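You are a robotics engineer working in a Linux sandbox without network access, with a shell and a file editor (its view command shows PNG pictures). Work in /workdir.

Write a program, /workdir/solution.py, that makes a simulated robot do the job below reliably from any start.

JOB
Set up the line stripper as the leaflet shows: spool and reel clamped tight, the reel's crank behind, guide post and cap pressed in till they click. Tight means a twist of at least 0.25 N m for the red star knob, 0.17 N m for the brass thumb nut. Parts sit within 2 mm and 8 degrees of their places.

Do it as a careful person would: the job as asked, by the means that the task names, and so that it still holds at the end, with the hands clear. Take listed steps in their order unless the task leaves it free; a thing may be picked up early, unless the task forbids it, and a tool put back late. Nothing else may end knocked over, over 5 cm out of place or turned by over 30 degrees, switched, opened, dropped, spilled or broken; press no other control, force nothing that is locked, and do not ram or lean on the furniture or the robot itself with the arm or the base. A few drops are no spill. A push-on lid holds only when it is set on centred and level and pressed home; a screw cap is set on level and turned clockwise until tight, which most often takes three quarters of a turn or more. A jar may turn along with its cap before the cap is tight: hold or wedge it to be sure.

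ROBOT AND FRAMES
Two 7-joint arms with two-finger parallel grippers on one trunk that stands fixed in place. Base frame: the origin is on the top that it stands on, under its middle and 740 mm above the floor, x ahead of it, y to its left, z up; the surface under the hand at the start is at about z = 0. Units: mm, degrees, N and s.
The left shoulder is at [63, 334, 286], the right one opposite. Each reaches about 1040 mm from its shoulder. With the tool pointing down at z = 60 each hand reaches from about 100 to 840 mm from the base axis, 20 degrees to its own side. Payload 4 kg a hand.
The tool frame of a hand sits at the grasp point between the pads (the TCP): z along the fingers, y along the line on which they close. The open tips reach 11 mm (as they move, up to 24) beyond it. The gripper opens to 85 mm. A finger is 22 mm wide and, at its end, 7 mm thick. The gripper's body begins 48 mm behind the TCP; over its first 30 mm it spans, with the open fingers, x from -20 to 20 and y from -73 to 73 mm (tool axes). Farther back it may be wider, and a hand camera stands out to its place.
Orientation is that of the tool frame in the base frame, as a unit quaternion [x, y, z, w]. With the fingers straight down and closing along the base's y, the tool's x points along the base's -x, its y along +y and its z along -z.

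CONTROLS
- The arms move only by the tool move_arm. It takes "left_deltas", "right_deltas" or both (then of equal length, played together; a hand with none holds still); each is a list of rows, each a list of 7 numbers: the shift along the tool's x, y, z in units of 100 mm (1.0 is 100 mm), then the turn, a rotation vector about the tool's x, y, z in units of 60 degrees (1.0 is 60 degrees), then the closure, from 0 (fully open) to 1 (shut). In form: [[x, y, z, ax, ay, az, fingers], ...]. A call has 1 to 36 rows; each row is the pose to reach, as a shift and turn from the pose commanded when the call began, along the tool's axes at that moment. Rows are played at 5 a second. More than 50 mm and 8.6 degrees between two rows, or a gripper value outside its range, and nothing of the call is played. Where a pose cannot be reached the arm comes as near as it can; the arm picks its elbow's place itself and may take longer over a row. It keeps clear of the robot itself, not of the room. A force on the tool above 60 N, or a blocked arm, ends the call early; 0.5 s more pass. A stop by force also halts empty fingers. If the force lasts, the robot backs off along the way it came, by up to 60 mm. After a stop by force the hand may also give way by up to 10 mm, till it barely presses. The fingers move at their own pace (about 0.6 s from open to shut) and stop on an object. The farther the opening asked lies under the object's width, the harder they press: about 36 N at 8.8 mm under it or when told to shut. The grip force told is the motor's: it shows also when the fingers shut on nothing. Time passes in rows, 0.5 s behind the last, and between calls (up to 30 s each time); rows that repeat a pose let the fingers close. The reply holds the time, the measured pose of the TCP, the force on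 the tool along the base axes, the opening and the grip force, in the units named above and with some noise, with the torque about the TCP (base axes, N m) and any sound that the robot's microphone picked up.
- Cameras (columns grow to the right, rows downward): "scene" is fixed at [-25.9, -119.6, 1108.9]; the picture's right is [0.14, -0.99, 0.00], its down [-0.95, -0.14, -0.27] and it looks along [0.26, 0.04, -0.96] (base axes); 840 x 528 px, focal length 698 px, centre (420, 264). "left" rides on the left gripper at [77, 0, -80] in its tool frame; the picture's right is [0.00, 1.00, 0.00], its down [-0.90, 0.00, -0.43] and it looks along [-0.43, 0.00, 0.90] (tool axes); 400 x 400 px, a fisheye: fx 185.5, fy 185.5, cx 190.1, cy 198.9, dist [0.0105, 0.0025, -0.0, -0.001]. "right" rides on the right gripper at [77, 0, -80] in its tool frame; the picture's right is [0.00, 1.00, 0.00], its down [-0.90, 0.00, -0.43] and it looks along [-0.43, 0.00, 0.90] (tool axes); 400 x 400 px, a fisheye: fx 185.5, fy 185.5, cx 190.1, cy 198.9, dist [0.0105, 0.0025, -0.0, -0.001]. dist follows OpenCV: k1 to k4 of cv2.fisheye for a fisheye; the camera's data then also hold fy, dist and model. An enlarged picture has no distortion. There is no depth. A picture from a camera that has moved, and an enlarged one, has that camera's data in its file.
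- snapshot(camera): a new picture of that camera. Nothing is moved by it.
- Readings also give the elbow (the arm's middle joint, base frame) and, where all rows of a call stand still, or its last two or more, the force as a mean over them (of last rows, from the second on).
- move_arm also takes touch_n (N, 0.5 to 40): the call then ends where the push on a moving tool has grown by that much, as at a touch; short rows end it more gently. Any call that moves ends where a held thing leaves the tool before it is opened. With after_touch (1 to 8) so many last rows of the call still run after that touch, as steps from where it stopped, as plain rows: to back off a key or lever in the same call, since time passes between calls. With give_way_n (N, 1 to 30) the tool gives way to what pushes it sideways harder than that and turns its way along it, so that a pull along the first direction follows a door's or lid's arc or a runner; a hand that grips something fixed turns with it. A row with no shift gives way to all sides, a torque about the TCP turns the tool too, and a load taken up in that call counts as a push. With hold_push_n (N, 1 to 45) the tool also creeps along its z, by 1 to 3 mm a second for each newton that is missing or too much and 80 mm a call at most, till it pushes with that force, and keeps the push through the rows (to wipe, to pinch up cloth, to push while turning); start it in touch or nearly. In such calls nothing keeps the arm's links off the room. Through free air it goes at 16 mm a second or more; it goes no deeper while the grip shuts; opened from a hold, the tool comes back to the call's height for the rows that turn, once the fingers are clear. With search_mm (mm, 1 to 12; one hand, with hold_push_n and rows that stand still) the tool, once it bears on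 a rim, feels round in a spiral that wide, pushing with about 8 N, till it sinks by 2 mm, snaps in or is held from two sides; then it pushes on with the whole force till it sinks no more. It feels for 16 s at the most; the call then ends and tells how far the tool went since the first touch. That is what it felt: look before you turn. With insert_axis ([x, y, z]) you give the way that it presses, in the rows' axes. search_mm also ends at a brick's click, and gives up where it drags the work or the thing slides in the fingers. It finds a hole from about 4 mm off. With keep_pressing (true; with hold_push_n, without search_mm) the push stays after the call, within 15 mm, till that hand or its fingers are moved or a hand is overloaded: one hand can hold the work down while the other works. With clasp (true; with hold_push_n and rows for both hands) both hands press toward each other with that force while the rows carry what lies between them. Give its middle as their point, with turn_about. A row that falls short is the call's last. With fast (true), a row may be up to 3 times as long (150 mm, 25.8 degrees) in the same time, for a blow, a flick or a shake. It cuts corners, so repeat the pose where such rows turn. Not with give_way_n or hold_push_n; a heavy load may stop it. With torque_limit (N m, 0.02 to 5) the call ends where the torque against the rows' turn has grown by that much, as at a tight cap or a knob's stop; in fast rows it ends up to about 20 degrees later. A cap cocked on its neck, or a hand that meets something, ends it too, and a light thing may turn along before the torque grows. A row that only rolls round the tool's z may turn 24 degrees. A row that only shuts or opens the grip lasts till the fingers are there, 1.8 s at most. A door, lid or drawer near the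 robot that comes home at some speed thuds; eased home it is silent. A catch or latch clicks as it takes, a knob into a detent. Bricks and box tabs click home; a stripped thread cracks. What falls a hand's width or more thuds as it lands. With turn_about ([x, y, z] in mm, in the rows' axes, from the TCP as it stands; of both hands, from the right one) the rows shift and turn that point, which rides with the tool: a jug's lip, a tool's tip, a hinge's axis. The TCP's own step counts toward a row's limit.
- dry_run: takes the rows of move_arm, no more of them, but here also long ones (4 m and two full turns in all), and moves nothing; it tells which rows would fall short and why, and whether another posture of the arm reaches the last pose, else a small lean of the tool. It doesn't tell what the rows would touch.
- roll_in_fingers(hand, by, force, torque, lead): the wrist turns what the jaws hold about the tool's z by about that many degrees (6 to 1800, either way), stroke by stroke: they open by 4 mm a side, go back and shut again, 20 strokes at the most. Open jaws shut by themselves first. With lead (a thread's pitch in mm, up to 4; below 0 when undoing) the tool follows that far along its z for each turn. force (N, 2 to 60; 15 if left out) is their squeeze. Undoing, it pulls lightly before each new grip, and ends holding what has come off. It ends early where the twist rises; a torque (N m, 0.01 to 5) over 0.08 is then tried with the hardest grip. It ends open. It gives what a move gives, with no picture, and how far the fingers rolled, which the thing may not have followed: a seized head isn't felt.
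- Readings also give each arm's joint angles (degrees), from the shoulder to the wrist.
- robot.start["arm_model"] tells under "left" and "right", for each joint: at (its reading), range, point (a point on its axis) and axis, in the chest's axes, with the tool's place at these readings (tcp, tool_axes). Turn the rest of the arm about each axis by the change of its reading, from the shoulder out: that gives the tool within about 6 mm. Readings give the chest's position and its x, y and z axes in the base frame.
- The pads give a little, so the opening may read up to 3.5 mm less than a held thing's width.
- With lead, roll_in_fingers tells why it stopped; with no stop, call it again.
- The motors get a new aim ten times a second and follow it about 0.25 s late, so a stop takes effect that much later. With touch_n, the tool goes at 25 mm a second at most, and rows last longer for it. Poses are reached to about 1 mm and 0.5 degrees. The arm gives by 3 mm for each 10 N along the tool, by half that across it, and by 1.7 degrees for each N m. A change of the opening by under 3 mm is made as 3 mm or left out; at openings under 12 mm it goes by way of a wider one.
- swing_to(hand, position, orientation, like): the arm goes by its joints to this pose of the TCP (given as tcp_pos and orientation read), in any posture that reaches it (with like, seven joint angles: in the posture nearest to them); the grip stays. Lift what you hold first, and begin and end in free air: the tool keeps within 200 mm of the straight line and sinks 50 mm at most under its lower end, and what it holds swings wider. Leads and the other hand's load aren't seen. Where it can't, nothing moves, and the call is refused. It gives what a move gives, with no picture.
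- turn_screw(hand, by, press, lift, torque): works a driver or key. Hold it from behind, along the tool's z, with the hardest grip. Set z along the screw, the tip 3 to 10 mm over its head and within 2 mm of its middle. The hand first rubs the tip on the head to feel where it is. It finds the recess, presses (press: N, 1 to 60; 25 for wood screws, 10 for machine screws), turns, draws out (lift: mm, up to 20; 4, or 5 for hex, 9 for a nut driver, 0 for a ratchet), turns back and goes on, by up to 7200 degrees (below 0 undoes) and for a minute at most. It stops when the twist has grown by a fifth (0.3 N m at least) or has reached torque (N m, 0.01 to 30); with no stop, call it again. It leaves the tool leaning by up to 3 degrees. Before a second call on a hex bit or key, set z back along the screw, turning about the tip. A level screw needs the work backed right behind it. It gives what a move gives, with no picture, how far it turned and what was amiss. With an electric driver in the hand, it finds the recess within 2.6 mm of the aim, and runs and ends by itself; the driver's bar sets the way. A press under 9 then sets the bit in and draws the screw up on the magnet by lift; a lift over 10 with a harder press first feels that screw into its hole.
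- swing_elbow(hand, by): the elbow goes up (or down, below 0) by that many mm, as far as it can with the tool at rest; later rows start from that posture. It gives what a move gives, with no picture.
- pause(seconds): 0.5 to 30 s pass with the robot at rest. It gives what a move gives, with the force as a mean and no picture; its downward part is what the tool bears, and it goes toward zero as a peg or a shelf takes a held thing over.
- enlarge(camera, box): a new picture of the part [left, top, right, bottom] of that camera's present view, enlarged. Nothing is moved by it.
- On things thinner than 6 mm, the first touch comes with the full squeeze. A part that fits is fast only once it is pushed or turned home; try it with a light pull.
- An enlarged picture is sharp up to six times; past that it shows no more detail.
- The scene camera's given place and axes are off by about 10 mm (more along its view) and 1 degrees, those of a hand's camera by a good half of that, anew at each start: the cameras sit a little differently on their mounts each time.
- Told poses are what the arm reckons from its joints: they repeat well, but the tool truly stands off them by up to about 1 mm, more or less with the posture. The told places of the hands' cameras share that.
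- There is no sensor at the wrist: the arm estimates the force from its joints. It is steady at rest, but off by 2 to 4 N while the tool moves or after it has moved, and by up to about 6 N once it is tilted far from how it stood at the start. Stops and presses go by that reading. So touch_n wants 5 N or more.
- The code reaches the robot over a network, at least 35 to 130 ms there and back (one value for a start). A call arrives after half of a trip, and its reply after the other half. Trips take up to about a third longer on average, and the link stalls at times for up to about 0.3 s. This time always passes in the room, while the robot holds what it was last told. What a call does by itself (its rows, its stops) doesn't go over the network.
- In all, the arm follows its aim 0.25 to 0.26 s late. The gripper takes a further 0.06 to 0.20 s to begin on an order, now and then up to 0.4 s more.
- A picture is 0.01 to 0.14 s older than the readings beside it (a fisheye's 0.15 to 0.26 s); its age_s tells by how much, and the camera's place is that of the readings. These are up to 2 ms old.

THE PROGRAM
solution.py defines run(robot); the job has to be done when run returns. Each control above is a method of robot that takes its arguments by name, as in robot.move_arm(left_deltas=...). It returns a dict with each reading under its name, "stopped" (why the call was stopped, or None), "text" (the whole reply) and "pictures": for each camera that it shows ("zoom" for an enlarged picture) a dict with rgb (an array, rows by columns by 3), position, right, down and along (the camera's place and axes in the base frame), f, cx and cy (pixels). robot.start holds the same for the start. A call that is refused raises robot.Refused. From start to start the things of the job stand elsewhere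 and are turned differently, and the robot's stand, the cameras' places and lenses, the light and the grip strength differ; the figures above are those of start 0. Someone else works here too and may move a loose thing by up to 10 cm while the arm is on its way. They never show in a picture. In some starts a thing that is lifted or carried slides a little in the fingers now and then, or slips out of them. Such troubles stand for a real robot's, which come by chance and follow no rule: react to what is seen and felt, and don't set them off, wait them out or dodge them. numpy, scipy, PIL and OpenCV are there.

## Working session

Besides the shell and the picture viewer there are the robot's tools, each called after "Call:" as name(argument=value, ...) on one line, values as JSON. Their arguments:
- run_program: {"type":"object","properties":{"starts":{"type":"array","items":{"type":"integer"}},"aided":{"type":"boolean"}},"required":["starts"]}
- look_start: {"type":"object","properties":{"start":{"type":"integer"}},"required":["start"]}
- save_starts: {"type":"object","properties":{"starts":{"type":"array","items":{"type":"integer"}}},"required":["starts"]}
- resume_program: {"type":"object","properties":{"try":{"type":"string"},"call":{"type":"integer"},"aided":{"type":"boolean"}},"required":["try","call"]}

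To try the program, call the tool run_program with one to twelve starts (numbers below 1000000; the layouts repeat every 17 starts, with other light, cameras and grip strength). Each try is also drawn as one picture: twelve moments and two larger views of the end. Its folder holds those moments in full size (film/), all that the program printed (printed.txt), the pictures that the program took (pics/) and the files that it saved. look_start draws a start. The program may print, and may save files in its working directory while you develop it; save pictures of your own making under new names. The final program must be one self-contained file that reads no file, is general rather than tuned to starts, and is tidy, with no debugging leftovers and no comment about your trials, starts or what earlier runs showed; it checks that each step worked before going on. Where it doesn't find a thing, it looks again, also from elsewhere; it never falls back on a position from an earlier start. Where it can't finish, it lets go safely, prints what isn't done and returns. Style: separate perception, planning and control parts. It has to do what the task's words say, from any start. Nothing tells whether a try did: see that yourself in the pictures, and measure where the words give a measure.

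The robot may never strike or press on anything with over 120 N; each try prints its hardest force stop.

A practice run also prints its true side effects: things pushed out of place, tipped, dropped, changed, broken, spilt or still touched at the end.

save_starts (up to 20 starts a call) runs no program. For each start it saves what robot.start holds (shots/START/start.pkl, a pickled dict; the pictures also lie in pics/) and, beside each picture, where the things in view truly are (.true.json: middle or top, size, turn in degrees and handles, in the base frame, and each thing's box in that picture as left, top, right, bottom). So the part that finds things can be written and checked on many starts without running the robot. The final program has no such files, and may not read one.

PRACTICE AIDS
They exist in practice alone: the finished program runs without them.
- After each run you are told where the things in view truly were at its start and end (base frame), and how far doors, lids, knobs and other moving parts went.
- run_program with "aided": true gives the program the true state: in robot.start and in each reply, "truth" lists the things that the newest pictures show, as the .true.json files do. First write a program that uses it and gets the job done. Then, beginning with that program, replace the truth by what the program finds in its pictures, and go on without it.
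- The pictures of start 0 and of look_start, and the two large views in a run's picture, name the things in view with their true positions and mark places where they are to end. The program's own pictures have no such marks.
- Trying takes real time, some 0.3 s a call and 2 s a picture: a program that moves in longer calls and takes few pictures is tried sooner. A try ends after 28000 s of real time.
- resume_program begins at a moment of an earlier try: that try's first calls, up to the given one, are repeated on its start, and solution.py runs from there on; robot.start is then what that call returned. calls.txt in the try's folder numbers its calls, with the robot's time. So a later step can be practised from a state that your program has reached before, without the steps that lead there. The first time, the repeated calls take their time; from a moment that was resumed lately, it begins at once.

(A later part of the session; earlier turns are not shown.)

```bash
cd /workdir && ls && ls src runs && cat src/a_geometry.py
```

```text
cal0.py
cal1.py
lib0.py
m.py
mont.py
ortho.py
pics
runs
shots
show.py
solution.py
src
start0
t.py
tmp
runs:
002_start2
003_start2
004_start2
005_start2
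006_start2
007_start2
008_start2
009_start2
010_start2
011_start2
012_start2
013_start2

src:
a_geometry.py
b_models.py
"""Sets up the line stripper as its leaflet shows.

Parts of the program: geometry and models, perception, planning, control, and the job itself.
Lengths are in mm, angles in degrees; a pose is a 4 x 4 matrix in the base frame.
"""
import itertools
from dataclasses import dataclass
from functools import cached_property, lru_cache

import cv2
import numpy as np
from scipy.optimize import least_squares
from scipy.spatial.transform import Rotation

# ======================================================================================
# Geometry
# ======================================================================================

UP = np.array([0.0, 0.0, 1.0])


def pose(at=(0, 0, 0), yaw=0.0, pitch=0.0, roll=0.0):
    result = np.eye(4)
    if yaw or pitch or roll:
        result[:3, :3] = Rotation.from_euler("ZYX", [yaw, pitch, roll], degrees=True).as_matrix()
    result[:3, 3] = at
    return result


def twist(shift, turn):
    """The pose made of a shift and a rotation vector."""
    result = pose(shift)
    result[:3, :3] = Rotation.from_rotvec(turn, degrees=True).as_matrix()
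    return result


def inverse(frame):
    result = np.eye(4)
    result[:3, :3] = frame[:3, :3].T
    result[:3, 3] = -frame[:3, 3] @ frame[:3, :3]
    return result


def apply(frame, points):
    return np.asarray(points, float) @ frame[:3, :3].T + frame[:3, 3]


def shifted(frame, by):
    return pose(by) @ frame


def turn_of(frame):
    return Rotation.from_matrix(frame[:3, :3]).as_rotvec(degrees=True)


def length(vectors):
    return np.linalg.norm(vectors, axis=-1)


def unit(vectors):
    return vectors / np.maximum(length(vectors), 1e-9)[..., None]


def wrap(angle, period=360):
    return (angle + period / 2) % period - period / 2


def bearing(vector):
    return float(np.degrees(np.arctan2(vector[1], vector[0])))


def heading(angle):
    angle = np.radians(angle)
    return np.stack([np.cos(angle), np.sin(angle), 0 * angle], axis=-1)


def angle_between(a, b):
    return float(np.degrees(np.arccos(np.clip(unit(a) @ unit(b), -1, 1))))


def tilt_of(frame):
    return angle_between(frame[:3, 2], UP)


def lean_of(axis):
    """The rotation vector that takes the vertical to this axis."""
    return unit(np.array([-axis[1], axis[0], 0.0])) * angle_between(axis, UP)


def yaw_of(frame):
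    """The turn about the vertical that is left once the frame's lean is taken out."""
    return bearing([frame[0, 0] + frame[1, 1], frame[1, 0] - frame[0, 1]])


def grid(*axes):
    return np.stack(np.meshgrid(*axes, indexing="ij"), axis=-1).reshape(-1, len(axes)).astype(float)


def spread(half, step):
    """The middles of equal pieces of -half..half, each at most a step long."""
    count = max(1, int(np.ceil(2 * half / step)))
    return (np.arange(count) + 0.5) * 2 * half / count - half


class Solids:
    """A set of boxes and cylinders, each given by its frame and its half sizes."""

    def __init__(self, frames=(), halves=(), rounds=(), bevels=()):
        self.frames = np.reshape(frames, (-1, 4, 4))
        self.halves = np.reshape(halves, (-1, 3)).astype(float)
        self.rounds = np.array(rounds, bool)
        self.bevels = np.array(bevels, float)

    def _fields(self):
        return self.frames, self.halves, self.rounds, self.bevels

    def __add__(self, other):
        return Solids(*(np.concatenate(pair) for pair in zip(self._fields(), other._fields())))

    def __iter__(self):
        return zip(*self._fields())

    def only(self, chosen):
        return Solids(*(field[chosen] for field in self._fields()))

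    def moved(self, frame):
        return Solids(frame @ self.frames, self.halves, self.rounds, self.bevels)

    def _local(self, points):
        return (np.reshape(points, (1, -1, 3)) - self.frames[:, None, :3, 3]) @ self.frames[:, :3, :3]

    def _distances(self, points):
        local = self._local(points)
        beyond = np.abs(local) - self.halves[:, None]
        beyond[self.rounds, :, 0] = length(local[self.rounds, :, :2]) - self.halves[self.rounds, :1]
        beyond[self.rounds, :, 1] = -1e6
        deepest = np.maximum(np.maximum(beyond[..., 0], beyond[..., 1]), beyond[..., 2])
        return length(np.maximum(beyond, 0)) + np.minimum(deepest, 0)

    def distance(self, points):
        """Each point's distance from the nearest solid, negative inside it."""
        return self._distances(points).min(axis=0, initial=1e6)

    def near(self, points, radius):
        return self.only(self._distances(points).min(axis=1) < radius)

    def hide(self, eye, points):
        """For each point, whether a solid stands between it and the eye."""
        start = self._local(eye)
        way = self._local(points) - start + 1e-9
        halves = self.halves[:, None] - 0.3
        first, second = (-halves - start) / way, (halves - start) / way
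        enter, leave = np.minimum(first, second), np.maximum(first, second)
        start, way = start[self.rounds, :, :2], way[self.rounds, :, :2]
        speed = (way ** 2).sum(axis=-1)
        nearest = -(start * way).sum(axis=-1) / speed
        chord = nearest ** 2 - ((start ** 2).sum(axis=-1) - halves[self.rounds, :, 0] ** 2) / speed
        chord = np.sign(chord) * np.sqrt(np.abs(chord))
        enter[self.rounds, :, :2] = (nearest - chord)[..., None]
        leave[self.rounds, :, :2] = (nearest + chord)[..., None]
        return (enter.max(axis=-1, initial=0) < leave.min(axis=-1, initial=1)).any(axis=0)


def joined(many):
    return sum(many, Solids())


def box(x, y, z):
    """A box from its three ranges; a single number stands for minus to plus that much."""
    ends = np.array([(-span, span) if np.isscalar(span) else sorted(span) for span in (x, y, z)])
    return Solids([pose(ends.mean(axis=1))], [np.ptp(ends, axis=1) / 2], [False], [0])


def cylinder(radius, z, at=(0, 0), bevel=0.0):
    halves = (radius, radius, abs(z[1] - z[0]) / 2)
    return Solids([pose((*at, np.mean(z)))], [halves], [True], [bevel])


def drum(radius, y, at, bevel=0.0):
    """A cylinder along y, whose axis goes through at = (x, z)."""
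    return cylinder(radius, y, (at[0], -at[1]), bevel).moved(pose(roll=-90))


class Edges:
    """Samples of edges: the point, the tangent and the normals of the two faces that meet there.

    A smooth sample lies on a round face and shows only where it is on the outline.
    """

    def __init__(self, points, tangents, first, second, smooth=False):
        self.points = np.asarray(points, float)
        self.tangents, self.first, self.second = (
            np.broadcast_to(vectors, self.points.shape) for vectors in (tangents, first, second))
        self.smooth = np.broadcast_to(smooth, len(self.points))

    def _fields(self):
        return self.points, self.tangents, self.first, self.second, self.smooth

    @staticmethod
    def join(many):
        return Edges(*(np.concatenate(fields) for fields in zip(*(one._fields() for one in many))))

    def only(self, chosen):
        return Edges(*(field[chosen] for field in self._fields()))

    def moved(self, frame):
        turn = frame[:3, :3].T
        return Edges(apply(frame, self.points), self.tangents @ turn, self.first @ turn,
                     self.second @ turn, self.smooth)

    def facing(self, eye):
        sight = eye - self.points
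        first, second = (sight * self.first).sum(axis=1) > 0, (sight * self.second).sum(axis=1) > 0
        return self.only(np.where(self.smooth, first ^ second, first | second))


def rim_edges(radius, z, step, slopes=(0, 0)):
    """A circle about z; slopes are the angles of its two faces' normals, from up to outward."""
    outward = heading(np.degrees(spread(np.pi, min(0.5, step / radius))))
    normals = [outward * np.sin(slope) + UP * np.cos(slope) for slope in np.radians(slopes)]
    return Edges(outward * radius + UP * z, np.cross(UP, outward), *normals)


def cylinder_edges(halves, bevel, step):
    radius, _, half = halves
    rims = [(radius, half, (0, 90)), (radius, -half, (90, 180))]
    if bevel:
        rims = [(radius - bevel, half, (0, 45)), (radius, half - bevel, (45, 90)),
                (radius, bevel - half, (90, 135)), (radius - bevel, -half, (135, 180))]
    angles, heights = grid(np.arange(0, 360, 15), spread(half - bevel, step)).T
    sides = Edges(heading(angles) * radius + np.outer(heights, UP), UP,
                  heading(angles - 7.5), heading(angles + 7.5), True)
    return Edges.join([rim_edges(r, z, step, slopes) for r, z, slopes in rims] + [sides])


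def box_edges(halves, step):
    edges = []
    for along, first, second in itertools.product(range(3), (-1, 1), (-1, 1)):
        axes = np.roll(np.eye(3), -along, axis=0) * [[1], [first], [second]]
        points = np.outer(spread(halves[along], step), axes[0]) + (axes[1] + axes[2]) * halves
        edges.append(Edges(points, *axes))
    return Edges.join(edges)


def face_points(halves, is_round, step):
    """Points spread over the faces of one solid, with their normals."""
    points, normals = [], []
    for axis, side in itertools.product([2] if is_round else range(3), (-1, 1)):
        face = grid(*([side * half] if k == axis else spread(half, step) for k, half in enumerate(halves)))
        if is_round:
            face = face[length(face[:, :2]) < 0.9 * halves[0]]
        points.append(face)
        normals.append(np.tile(side * np.eye(3)[axis], (len(face), 1)))
    if is_round:
        angles, heights = grid(np.degrees(spread(np.pi, step / halves[0])), spread(halves[2], step)).T
        points.append(heading(angles) * halves[0] + np.outer(heights, UP))
        normals.append(heading(angles))
    normals = np.concatenate(normals)
    return Edges(np.concatenate(points), normals, normals, normals)


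@dataclass(frozen=True)
class Hole:
    """The mouth of a round or square hole in a level face."""
    width: float
    at: tuple
    square: bool = False
    below: bool = False

    def edges(self, step):
        if self.square:
            side = Edges(grid([self.width / 2], spread(self.width / 2, step / 2), [0]), (0, 1, 0), UP, UP)
            mouth = Edges.join([side.moved(pose(yaw=yaw)) for yaw in (0, 90, 180, 270)])
        else:
            mouth = rim_edges(self.width / 2, 0, step / 2)
        return mouth.moved(pose(self.at, roll=180 * self.below))


def through(width, height, square=False):
    return Hole(width, (0, 0, height), square), Hole(width, (0, 0, 0), square, below=True)


@dataclass(eq=False)
class Shape:
    """What a thing looks like. Its origin is under its middle, as it stands upright."""
    solids: Solids
    colour: str
    step: float                 # spacing of its edge samples
    period: float = 0           # the turn about z after which it looks the same; 0 if it is round
    holes: tuple = ()
    painted: tuple = None       # which solids have the colour, if not all

    @cached_property
    def edges(self):
        edges = Edges.join([
            (cylinder_edges(halves, bevel, self.step) if is_round else box_edges(halves, self.step)).moved(frame)
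            for frame, halves, is_round, bevel in self.solids])
        covered = sum(self.solids.distance(edges.points + 0.4 * (a * edges.first + b * edges.second)) < -0.1
                      for a, b in ((1, -1), (-1, 1), (1, 1)))
        square = np.abs((edges.first * edges.second).sum(axis=1)) < 0.1
        real = np.where(square, covered % 2 == 0, self.solids.distance(edges.points) > -0.1)
        return Edges.join([edges.only(real)] + [hole.edges(self.step) for hole in self.holes])

    @cached_property
    def skin(self):
        """Points of the faces that have the shape's colour."""
        solids = self.solids if self.painted is None else self.solids.only(list(self.painted))
        skin = Edges.join([face_points(halves, is_round, 2 * self.step).moved(frame)
                           for frame, halves, is_round, _ in solids])
        bare = self.solids.distance(skin.points + 0.4 * skin.first) > 0
        for hole in self.holes:
            bare &= length(skin.points - hole.at) > 0.7 * hole.width
        return skin.only(bare)

    @cached_property
    def middle(self):
        return (self.edges.points.min(axis=0) + self.edges.points.max(axis=0)) / 2

    @cached_property
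    def radius(self):
        return float(length(self.edges.points - self.middle).max())

    def lowest(self, frame):
        return float((self.edges.points @ frame[2, :3]).min() + frame[2, 3])
```

```bash
cd /workdir && cat src/b_models.py
```

```text
# ======================================================================================
# Models: the stripper, its parts, the furniture and the robot
# ======================================================================================

SHAFT, SOCKET, CRADLE = (0, 155), (45, 50), (-25, -105)
STUDS = ((-25, -23), (-25, -187))

STRIPPER = Shape(
    joined([box(60, (96, 214), (12, 57)), box(80, (-230, 225), (0, 12)),
            cylinder(14, (57, 60), SHAFT), box(6, (149, 161), (60, 148)), cylinder(5, (148, 171), SHAFT, 1),
            cylinder(14, (12, 36), SOCKET), box((-49, -1), (-220, 10), (12, 22)),
            box((-41, -9), (-41, 7), (22, 28)), box((-41, -9), (-217, -169), (22, 28)),
            box((-42, -37), (-135, -75), (22, 28)), box((-13, -8), (-135, -75), (22, 28)),
            *(cylinder(3, (28, 47), stud, 1) for stud in STUDS)]),
    "brass", 6, 360, (Hole(15.4, (*SOCKET, 36)),), painted=(0,))
TABLE = Shape(box(400, 600, (-2, 0)), "slate", 25, 180)
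LEAFLET = Shape(box(1.5, 210, (0, 326)).moved(pose((-95, 0, 1), pitch=36)), "white", 12, 360)
WIDE_BOARD = Shape(box(125, 100, (0, 10)), "wood", 8, 180)
NARROW_BOARD = Shape(box(28, 105, (0, 10)) + cylinder(12, (10, 30), (0, 70)), "wood", 5, 360)

TABLE_FROM_STRIPPER = (15, 0, 0)
LEAFLET_FROM_TABLE = (294, 0, 0)
LEAFLET_STAND = box((0, 110), 210, (0, 130))
BOARD_RAILS = joined(box((side * x, side * (x + 5)), 30, (10, 16)) for side in (-1, 1) for x in (33, 62))
ROOM = joined([box(900, 1500, (-100, 0)), box((400, 600), 1500, (0, 1500)),
               box(900, (-800, -600), (0, 1500)), box(400, (640, 1200), (0, 130)),
               box((180, 400), (640, 1200), (0, 280))])


@dataclass(frozen=True)
class Handle:
    """Where a part may be pinched: along a stretch of a line parallel to its z axis."""
    width: float
    z: tuple
    yaws: tuple = tuple(range(0, 360, 15))


@dataclass(eq=False)
class Kind:
    """A kind of part, and how it goes onto the stripper."""
    name: str
    shape: Shape
    handle: Handle
    entry: float                # how far above its seat it first meets the stripper
    reversible: bool = False    # the same both ways up
    slants: tuple = (0, 10, 20)  # angles between the fingers and its axis at which it may be fitted
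    stays_up: float = 0         # how far above its seat it rests until it is pressed or screwed
    lead: float = 0             # of its thread
    tight: float = 0            # the twist that it needs, N m
    clicks: bool = False


def star_knob():
    lobe = cylinder(5, (0.5, 15.5), (17, 0)) + box((6, 17), 5, (0.5, 15.5))
    return cylinder(10.5, (0, 16)) + joined(lobe.moved(pose(yaw=yaw)) for yaw in range(0, 360, 60))


def braid_reel():
    return joined([drum(27, (-26, 26), (0, 56)), box(62, 11.5, (0, 6)), box(13, 26, (83, 95)),
                   *(drum(42, (side * 26, side * 35), (0, 56)) for side in (-1, 1)),
                   *(drum(38, (side * 35, side * 39), (0, 56)) for side in (-1, 1)),
                   *(drum(2.7, (-26, 26), (side * 31, 72)) for side in (-1, 1)),
                   drum(9, (39, 48), (-3, 38)), drum(9, (51, 73), (16, 75), 2)])


QUARTERS = (0, 90, 180, 270)
PLATE = Kind("silver drive plate", Shape(cylinder(28, (0, 10), bevel=0.7), "white", 3, 90, through(13, 10, True)),
             Handle(56, (0, 10), QUARTERS), entry=111, reversible=True, slants=(25, 32, 40))
SPOOL = Kind("cream take-up spool",
             Shape(joined([cylinder(52, (0, 4)), cylinder(25, (4, 64)), cylinder(52, (64, 68)), cylinder(17, (68, 80))]),
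                   "cream", 4, 90, through(13, 80, True)),
             Handle(34, (68, 80), QUARTERS), entry=101)
DISC = Kind("black clamp disc", Shape(cylinder(28, (0, 10), bevel=1), "black", 3, 0, through(13.3, 10)),
            Handle(56, (0, 10)), entry=21, reversible=True)
KNOB = Kind("red star knob", Shape(star_knob(), "red", 2.5, 60, through(10.5, 16)),
            Handle(39.5, (0, 16), tuple(range(0, 360, 60))), entry=11, reversible=True,
            stays_up=9, lead=1.5, tight=0.25)
POST = Kind("steel guide post",
            Shape(joined([cylinder(6, (0, 18)), cylinder(8, (18, 72.5)), cylinder(3.5, (72.5, 105))]), "steel", 2.5),
            Handle(16, (46, 72)), entry=18, stays_up=1.5, clicks=True)
ROLLER = Kind("brass guide roller",
              Shape(joined([cylinder(15, (0, 6)), cylinder(12.5, (6, 14)), cylinder(15, (14, 20))]),
                    "brass", 2, 0, through(10, 20)),
              Handle(30, (0, 20)), entry=33, reversible=True)
CAP = Kind("blue roller cap",
           Shape(cylinder(9, (0, 13)) + cylinder(7, (13, 15)), "blue", 1.5, 0, (Hole(9, (0, 0, 0), below=True),)),
           Handle(18, (0, 13)), entry=11, stays_up=1.5, clicks=True)
REEL = Kind("small braid reel", Shape(braid_reel(), "green", 4, 360, painted=(0,)),
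            Handle(26, (83, 95), (90, 270)), entry=7)
CLAMP = Kind("black foot clamp", Shape(box(28, 11, (0, 10)), "black", 2.5, 180, through(9, 10)),
             Handle(22, (0, 10), (0, 180)), entry=19, reversible=True)
NUT = Kind("brass thumb nut", Shape(cylinder(12.3, (0, 14)), "brass", 2, 0, through(6.8, 14)),
           Handle(24.5, (0, 14)), entry=9, reversible=True, stays_up=7, lead=1.0, tight=0.17)

# The leaflet's steps: each part, and its seat in the stripper's frame.
STEPS = ((PLATE, pose((*SHAFT, 60))), (SPOOL, pose((*SHAFT, 70))), (DISC, pose((*SHAFT, 150))),
         (KNOB, pose((*SHAFT, 160))), (POST, pose((*SOCKET, 18))), (ROLLER, pose((*SOCKET, 90.6))),
         (CAP, pose((*SOCKET, 112.3))), (REEL, pose((*CRADLE, 22), -90)),
         *((CLAMP, pose((*stud, 28), -90)) for stud in STUDS),
         *((NUT, pose((*stud, 38))) for stud in STUDS))

SHOULDERS = {"left": np.array([60.0, 330.0, 286.0]), "right": np.array([60.0, -330.0, 286.0])}
SIDES = {"left": 1, "right": -1}
UPPER_ARM, FOREARM, HAND_LENGTH, FULL_OPENING = 421.0, 314.0, 309.5, 85.0
TRUNK = joined([*(cylinder(52, (0, 340), shoulder[:2]) for shoulder in SHOULDERS.values()),
                cylinder(55, (0, 100), (-5, 0)), box((-130, 65), 30, (95, 125)), box((-130, 20), 30, (125, 900))])


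def tip_reach(opening):
    """How far the fingertips stand beyond the TCP at this opening."""
    return float(np.sqrt(57.5 ** 2 - (opening / 2 - 5.7) ** 2)) - 33.0


@lru_cache(maxsize=None)
def hand_solids(opening):
    """The hand in the tool frame, as (solids, the room to be kept round them) from the tips back."""
    def link(half_width, start, end):
        along = np.subtract(end, start)
        return box(half_width, (-4, length(along) + 4), 6).moved(pose((0, *start), roll=bearing(along)))

    def both(solids):
        return solids + solids.moved(pose(yaw=180))

    y, tip = opening / 2, tip_reach(opening)
    swing = np.arcsin(37 / 57.5) - np.arcsin((y - 5.7) / 57.5) - 0.126
    elbow = (30.6 + 31.8 * np.cos(swing), -83.5 + 31.8 * np.sin(swing))
    inner, outer = (y + 7.5, tip - 44.5), (y + 25.5, tip - 51)
    pads = box(11, (y, y + 7), (tip - 37.5, tip))
    links = joined([box(7.5, (y + 7, y + 12), (tip - 44, tip - 6)), link(19, (13.2, -77.5), inner),
                    link(13, inner, outer), link(13, outer, elbow), link(13, elbow, (30.6, -83.5))])
    body = joined([box(15, 27, (-70, -48)), box(15, 42, (-98, -70)), cylinder(40, (-230, -98)),
                   box((-57, -33), 17, (-120, -82)), box(14, 15, 13).moved(pose((81, 0, -98), pitch=-25)),
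                   box((37, 68), 8, (-126, -106)), box((37, 79), 48, (-165, -132))])
    return (both(pads), 1.0), (both(links), 1.5), (body, 5.0)


@lru_cache(maxsize=None)
def hand_points(opening):
    """Points all over the hand, and the room that each needs."""
    points, margins = [], []
    for (solids, margin), step in zip(hand_solids(opening), (6, 10, 13)):
        for frame, halves, is_round, _ in solids:
            if is_round:
                surface = face_points(halves, True, step).points
            else:
                surface = grid(*(np.linspace(-half, half, int(2 * half / step) + 2) for half in halves))
                surface = surface[np.isclose(np.abs(surface), halves).any(axis=1)]
            points.append(apply(frame, surface))
            margins.append(np.full(len(surface), margin))
    return np.concatenate(points), np.concatenate(margins)


@dataclass(eq=False)
class Thing:
    shape: Shape
    frame: np.ndarray
    kind: Kind = None
    fitted: bool = False

    @property
    def middle(self):
        return apply(self.frame, self.shape.middle)

    @property
    def solids(self):
        return self.shape.solids.moved(self.frame)


class World:
    """What has been found so far, and where."""

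    def __init__(self):
        self.things = []
        self.stripper = None
        self.table = None

    def loose(self, kind=None):
        return [thing for thing in self.things
                if thing.kind and not thing.fitted and kind in (None, thing.kind)]

    def screens(self, *without):
        """All that may stand between a camera and a thing."""
        return TRUNK + joined(thing.solids for thing in self.things if thing not in without)

    def obstacles(self, *without):
        """All that a hand has to keep clear of."""
        extras = {LEAFLET: LEAFLET_STAND}
        room = ROOM.moved(self.table.frame) if self.table else box(2000, 2000, (-100, 270))
        return joined([self.screens(*without), room,
                       *(extras[thing.shape].moved(thing.frame) for thing in self.things if thing.shape in extras)])
```

```bash
cd /workdir && cat lib0.py && cat cal1.py
```

```text
import numpy as np, pickle, time
from scipy.spatial.transform import Rotation as Rot
SH={'left':np.array([60.,330]),'right':np.array([60.,-330])}
def wrap(a): return (a+180)%360-180
def down(yaw,pitch=0):
    c,s=np.cos(np.radians(yaw)),np.sin(np.radians(yaw))
    R=np.array([[c,s,0],[s,-c,0],[0,0,-1.]]).T
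    return R@Rot.from_euler('y',pitch,degrees=True).as_matrix()
class Arm:
    def __init__(s,robot,h):
        s.robot=robot;s.h=h;s.read(robot.start);s.grip=0. if s.w>80 else 1.
    def read(s,r):
        h=s.h
        if h+'_tcp_pos' not in r: return r
        s.p=np.array(r[h+'_tcp_pos']);s.R=Rot.from_quat(r[h+'_orientation']).as_matrix()
        s.q=np.array(r[h+'_joint angles']);s.f=np.array(r[h+'_contact_force']);s.w=r[h+'_width'];s.t=np.array(r[h+'_torque']);s.last=r
        return r
    def show(s,tag=''):
        r=s.last
        print(tag,'t',r.get('clock'),'p',s.p,'yaw %.1f'%s.yaw(),'q',s.q,'f',s.f,'tq',s.t,'w',s.w,'el',r[s.h+'_elbow'],r['stopped'],[l for l in r['text'].split('\n') if not l.startswith(('left_','right_','chest','clock'))])
    def yaw(s): return np.degrees(np.arctan2(s.R[0,1],-s.R[1,1]))
    def rows(s,poses,**kw):
        p0,R0=s.p,s.R
        for i in range(0,len(poses),36):
            rows=[[*map(float,R0.T@(p-p0)/100),*map(float,Rot.from_matrix(R0.T@R).as_rotvec(degrees=True)/60),float(s.grip)] for p,R in poses[i:i+36]]
            r=s.read(s.robot.move_arm(**{s.h+'_deltas':rows},**kw))
            if r['stopped']: break
            p0,R0=poses[i:i+36][-1]
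        return r
    def go(s,p,yaw,pitch=0,step=45,**kw):
        p=np.array(p,float)
        az=lambda p:np.degrees(np.arctan2(*(p[:2]-SH[s.h])[::-1]))
        y0=s.yaw(); rel0=wrap(y0-az(s.p))
        if abs(rel0)>90 and np.sign(rel0)!=np.sign(SG[s.h]*s.q[6]): rel0-=360*np.sign(rel0)
        rel1=wrap(yaw-az(p))
        dy=rel1-rel0+wrap(az(p)-az(s.p))
        E0=Rot.from_matrix(down(y0).T@s.R).as_rotvec(degrees=True);E1=np.array([0,pitch,0.])
        n=int(max(np.linalg.norm(p-s.p)/step,np.hypot(dy,np.linalg.norm(E1-E0))/8))+1
        return s.rows([(s.p+(p-s.p)*t,down(y0+dy*t)@Rot.from_rotvec(E0+(E1-E0)*t,degrees=True).as_matrix()) for t in np.arange(1,n+1)/n],**kw)
SG={'left':-1,'right':1}
_LOG=open('log.txt','w')
def print(*a):
    _LOG.write(' '.join(str(x) for x in a)+'\n');_LOG.flush()
def fish(pic,P):
    d=np.atleast_2d(P)-pic['position'];x,y,z=d@pic['right'],d@pic['down'],d@pic['along']
    r=np.hypot(x,y)+1e-9;th=np.arctan2(r,z);k=pic['dist']
    td=th*(1+k[0]*th**2+k[1]*th**4+k[2]*th**6+k[3]*th**8)
    return np.c_[pic['cx']+pic['f']*td*x/r,pic['cy']+pic['fy']*td*y/r]
SHOTS=[]
def zoom(a,P,rad,tag=''):
    st=a.robot.start;p0=st['pictures'][a.h] if a.h in st.get('pictures',{}) else None
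    if not hasattr(a,'lens'):
        p0=a.robot.snapshot(camera=a.h)['pictures'][a.h];a.lens=p0
        a.cp=a.R.T@(p0['position']-a.p);a.cR=a.R.T@np.array([p0['right'],p0['down'],p0['along']]).T
    c=a.p+a.R@a.cp;R=a.R@a.cR
    d=R.T@(np.array(P,float)-c);u=d[:2]/d[2];h=rad/d[2]*np.linalg.norm(d)/d[2]
    return zoomuv(a,u,h,tag)
def zoomuv(a,u,h,tag=''):
    if not hasattr(a,'lens'):
        p0=a.robot.snapshot(camera=a.h)['pictures'][a.h];a.lens=p0
        a.cp=a.R.T@(p0['position']-a.p);a.cR=a.R.T@np.array([p0['right'],p0['down'],p0['along']]).T
    pts=np.array([[u[0]+i*h,u[1]+j*h,1] for i,j in((-1,0),(1,0),(0,1),(0,-1))])
    px=fish(dict(a.lens,position=np.zeros(3),right=np.eye(3)[0],down=np.eye(3)[1],along=np.eye(3)[2]),pts)
    box=[float(v) for v in np.clip([*px.min(0),*px.max(0)],0,400)]
    r=a.robot.enlarge(camera=a.h,box=box);p=dict(r['pictures']['zoom'])
    p.update(tp=a.p.copy(),tR=a.R.copy(),q=a.q.copy(),h=a.h,tag=tag,w=a.w,truth=r.get('truth'),box=box);SHOTS.append(p)
    return p
def dump(): pickle.dump(SHOTS,open('shots.pkl','wb'))
def home(a,p,yaw):
    az=np.degrees(np.arctan2(*(np.array(p[:2])-SH[a.h])[::-1]));s=SG[a.h]
    like=[s*az,5,0,90,0,85,s*wrap(yaw-az)]
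    a.read(a.robot.swing_to(hand=a.h,position=list(map(float,p)),orientation=list(Rot.from_matrix(down(yaw)).as_quat()),like=list(map(float,like))));a.show('home')
def view(a,P,dist,yaw,pitch,rad,tag='',el=None):
    R=down(yaw,pitch);d=R@np.array([-0.43,0,0.903] if el is None else [-np.sin(np.radians(el)),0,np.cos(np.radians(el))]);c=np.array(P)-dist*d
    a.go(c-R@np.array([77,0,-80.]),yaw,pitch);a.read(a.robot.pause(seconds=0.5));a.show(tag)
    for r in np.atleast_1d(rad): p=zoom(a,P,r,tag)
    return p
np.set_printoptions(precision=2,suppress=True,linewidth=200)
def sh(a,tag=''):
    r=a.last
    print(tag,'t',r.get('clock'),a.p,'yaw %.1f'%a.yaw(),'f',a.f,'tq',a.t,'w',a.w,r[a.h+'_gripper_force'],[l[:90] for l in r['text'].split('\n') if not l.startswith(('left_','right_','chest','clock','left joints','right joints','stops so'))])
def tip(w): return np.sqrt(57.5**2-(w/2-5.7)**2)-33
def grip(a,w):
    a.grip=float(np.clip(1-w/85,0,1));a.read(a.robot.move_arm(**{a.h+'_deltas':[[0,0,0,0,0,0,a.grip]]}))
def still(a,n=1,**kw): return a.read(a.robot.move_arm(**{a.h+'_deltas':[[0,0,0,0,0,0,a.grip]]*n},**kw))
Z=np.array([0,0,1.])
def at(P,yaw,pitch,g): return np.array(P,float)-down(yaw,pitch)@np.array(g,float)
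def pick(a,P,yaw,pitch,w,g,H=260):
    p=at(P,yaw,pitch,g);a.grip=1-(w+12)/85
    a.go([*p[:2],H],yaw,pitch);a.go(p+Z*25,yaw,pitch);a.go(p,yaw,pitch,touch_n=10);sh(a,'down');grip(a,0);sh(a,'grip')
    a.go([*p[:2],H],yaw,pitch,step=25);sh(a,'lift')
def over(a,P,yaw,pitch,g,H=260,look=True):
    p=at(P,yaw,pitch,g);a.go([*p[:2],H],yaw,pitch);a.go(p+Z*10,yaw,pitch);a.go(p,yaw,pitch);sh(a,'over %s'%p)
    if look: zoom(a,P,45,'over')
def search(a,push,mm=4):
    still(a,2,hold_push_n=push,search_mm=mm,insert_axis=list(map(float,a.R.T@-Z)));sh(a,'search')
def leave(a,w,pitch=0,H=260):
    grip(a,w);sh(a,'open');a.go([*a.p[:2],H],a.yaw(),pitch)
def tr(a,name):
    r=a.robot.snapshot(camera=a.h);t=[(t['centre'],t['yaw'],t['tilt']) for t in r['truth'] if name in t['name']];print('truth',name,t);return t
def roll(a,deg,step=24,lead=0,**kw):
    n=int(np.ceil(abs(deg)/step))
    return a.read(a.robot.move_arm(**{a.h+'_deltas':[[0,0,lead*deg*k/n/360/100,0,0,deg*k/n/60,a.grip] for k in range(1,n+1)]},**kw))
from cal0 import *
def calib(S,usef,perpose,M):
    i=M[:,0].astype(int);j=M[:,1].astype(int)
    C=np.array([s['position'] for s in S]);R=np.array([camR(s) for s in S]);f=np.array([s['f'] for s in S])
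    pid=np.r_[0,np.cumsum(np.linalg.norm(np.diff(C,axis=0),axis=1)>1)];NP=pid.max()+1
    same=pid[i]==pid[j]
    def res(x,sel=slice(None),full=False):
        X=x[:6]+(x[8:].reshape(-1,6)[pid] if len(x)>8 else np.zeros((len(S),6)))
        c=C+np.einsum('nij,nj->ni',R,X[:,:3]);Q=R@Rot.from_rotvec(X[:,3:],degrees=True).as_matrix()
        def ray(r):
            th=np.arccos(r[:,2]);th2=th*(1+x[6]/100+x[7]/100*th**2)
            return np.c_[r[:,:2]*(np.sin(th2)/np.sin(th))[:,None],np.cos(th2)]
        I,J=i[sel],j[sel]
        a=np.einsum('nij,nj->ni',Q[I],ray(M[sel,2:5]));b=np.einsum('nij,nj->ni',Q[J],ray(M[sel,5:8]))
        n=np.cross(a,b);s=np.linalg.norm(n,axis=1)+1e-9;t=c[J]-c[I]
        e=(t*n).sum(1)/s
        la=(np.cross(t,b)*n).sum(1)/s**2;lb=(np.cross(t,a)*n).sum(1)/s**2
        if full: return e,la,c[I]+a*la[:,None],s
        return e/np.hypot(la/f[I],lb/f[J])
    x=np.zeros(8)
    e,la,P,s=res(x,full=True)
    ok=~same&(abs(e)<25)&(la>170)&(la<900)&(s>.15)
    def pri(x): return np.r_[x[6:8]*(0.01 if usef else 1e4), (x[8:].reshape(-1,6)*[1,1,1,10,10,10]).ravel()*.5]
    def solve(x,sc):
        def F(x):
            r=res(x,ok);return np.r_[np.sign(r)*sc*np.sqrt(np.log1p((r/sc)**2)),pri(x)]
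        return least_squares(F,x,max_nfev=25).x
    for sc in (5,2,.7,.4): x=solve(x,sc)
    if perpose:
        ok&=abs(res(x))<4
        x=solve(np.r_[x,np.zeros(6*NP)],.4);print('per pose sd',x[8:].reshape(-1,6).std(0))
    e=res(x);_,la,P,s=res(x,full=True);inl=ok&(abs(e)<1.)
    print(ok.sum(),inl.sum(),'x',x[:8],'mad %.2f'%np.median(abs(e[inl])))
    z=P[inl&(s>.3),2];print(np.histogram(z,np.arange(-6,17,1))[0])
    return x,pid
S=pickle.load(open(sys.argv[1]+'/shots.pkl','rb'))
for h in ('left','right'):
    T=[s for s in S if s['h']==h];M=pairs(T)
    calib(T,0,0,M);calib(T,1,0,M);calib(T,1,1,M);x,pid=calib(T,0,1,M)
    for s,k in zip(T,pid):
        X=x[:6]+x[8:].reshape(-1,6)[k];R=camR(s);s['C']=s['position']+R@X[:3];s['R']=R@Rot.from_rotvec(X[3:],degrees=True).as_matrix()
pickle.dump(S,open(sys.argv[1]+'/shots_c.pkl','wb'))
```

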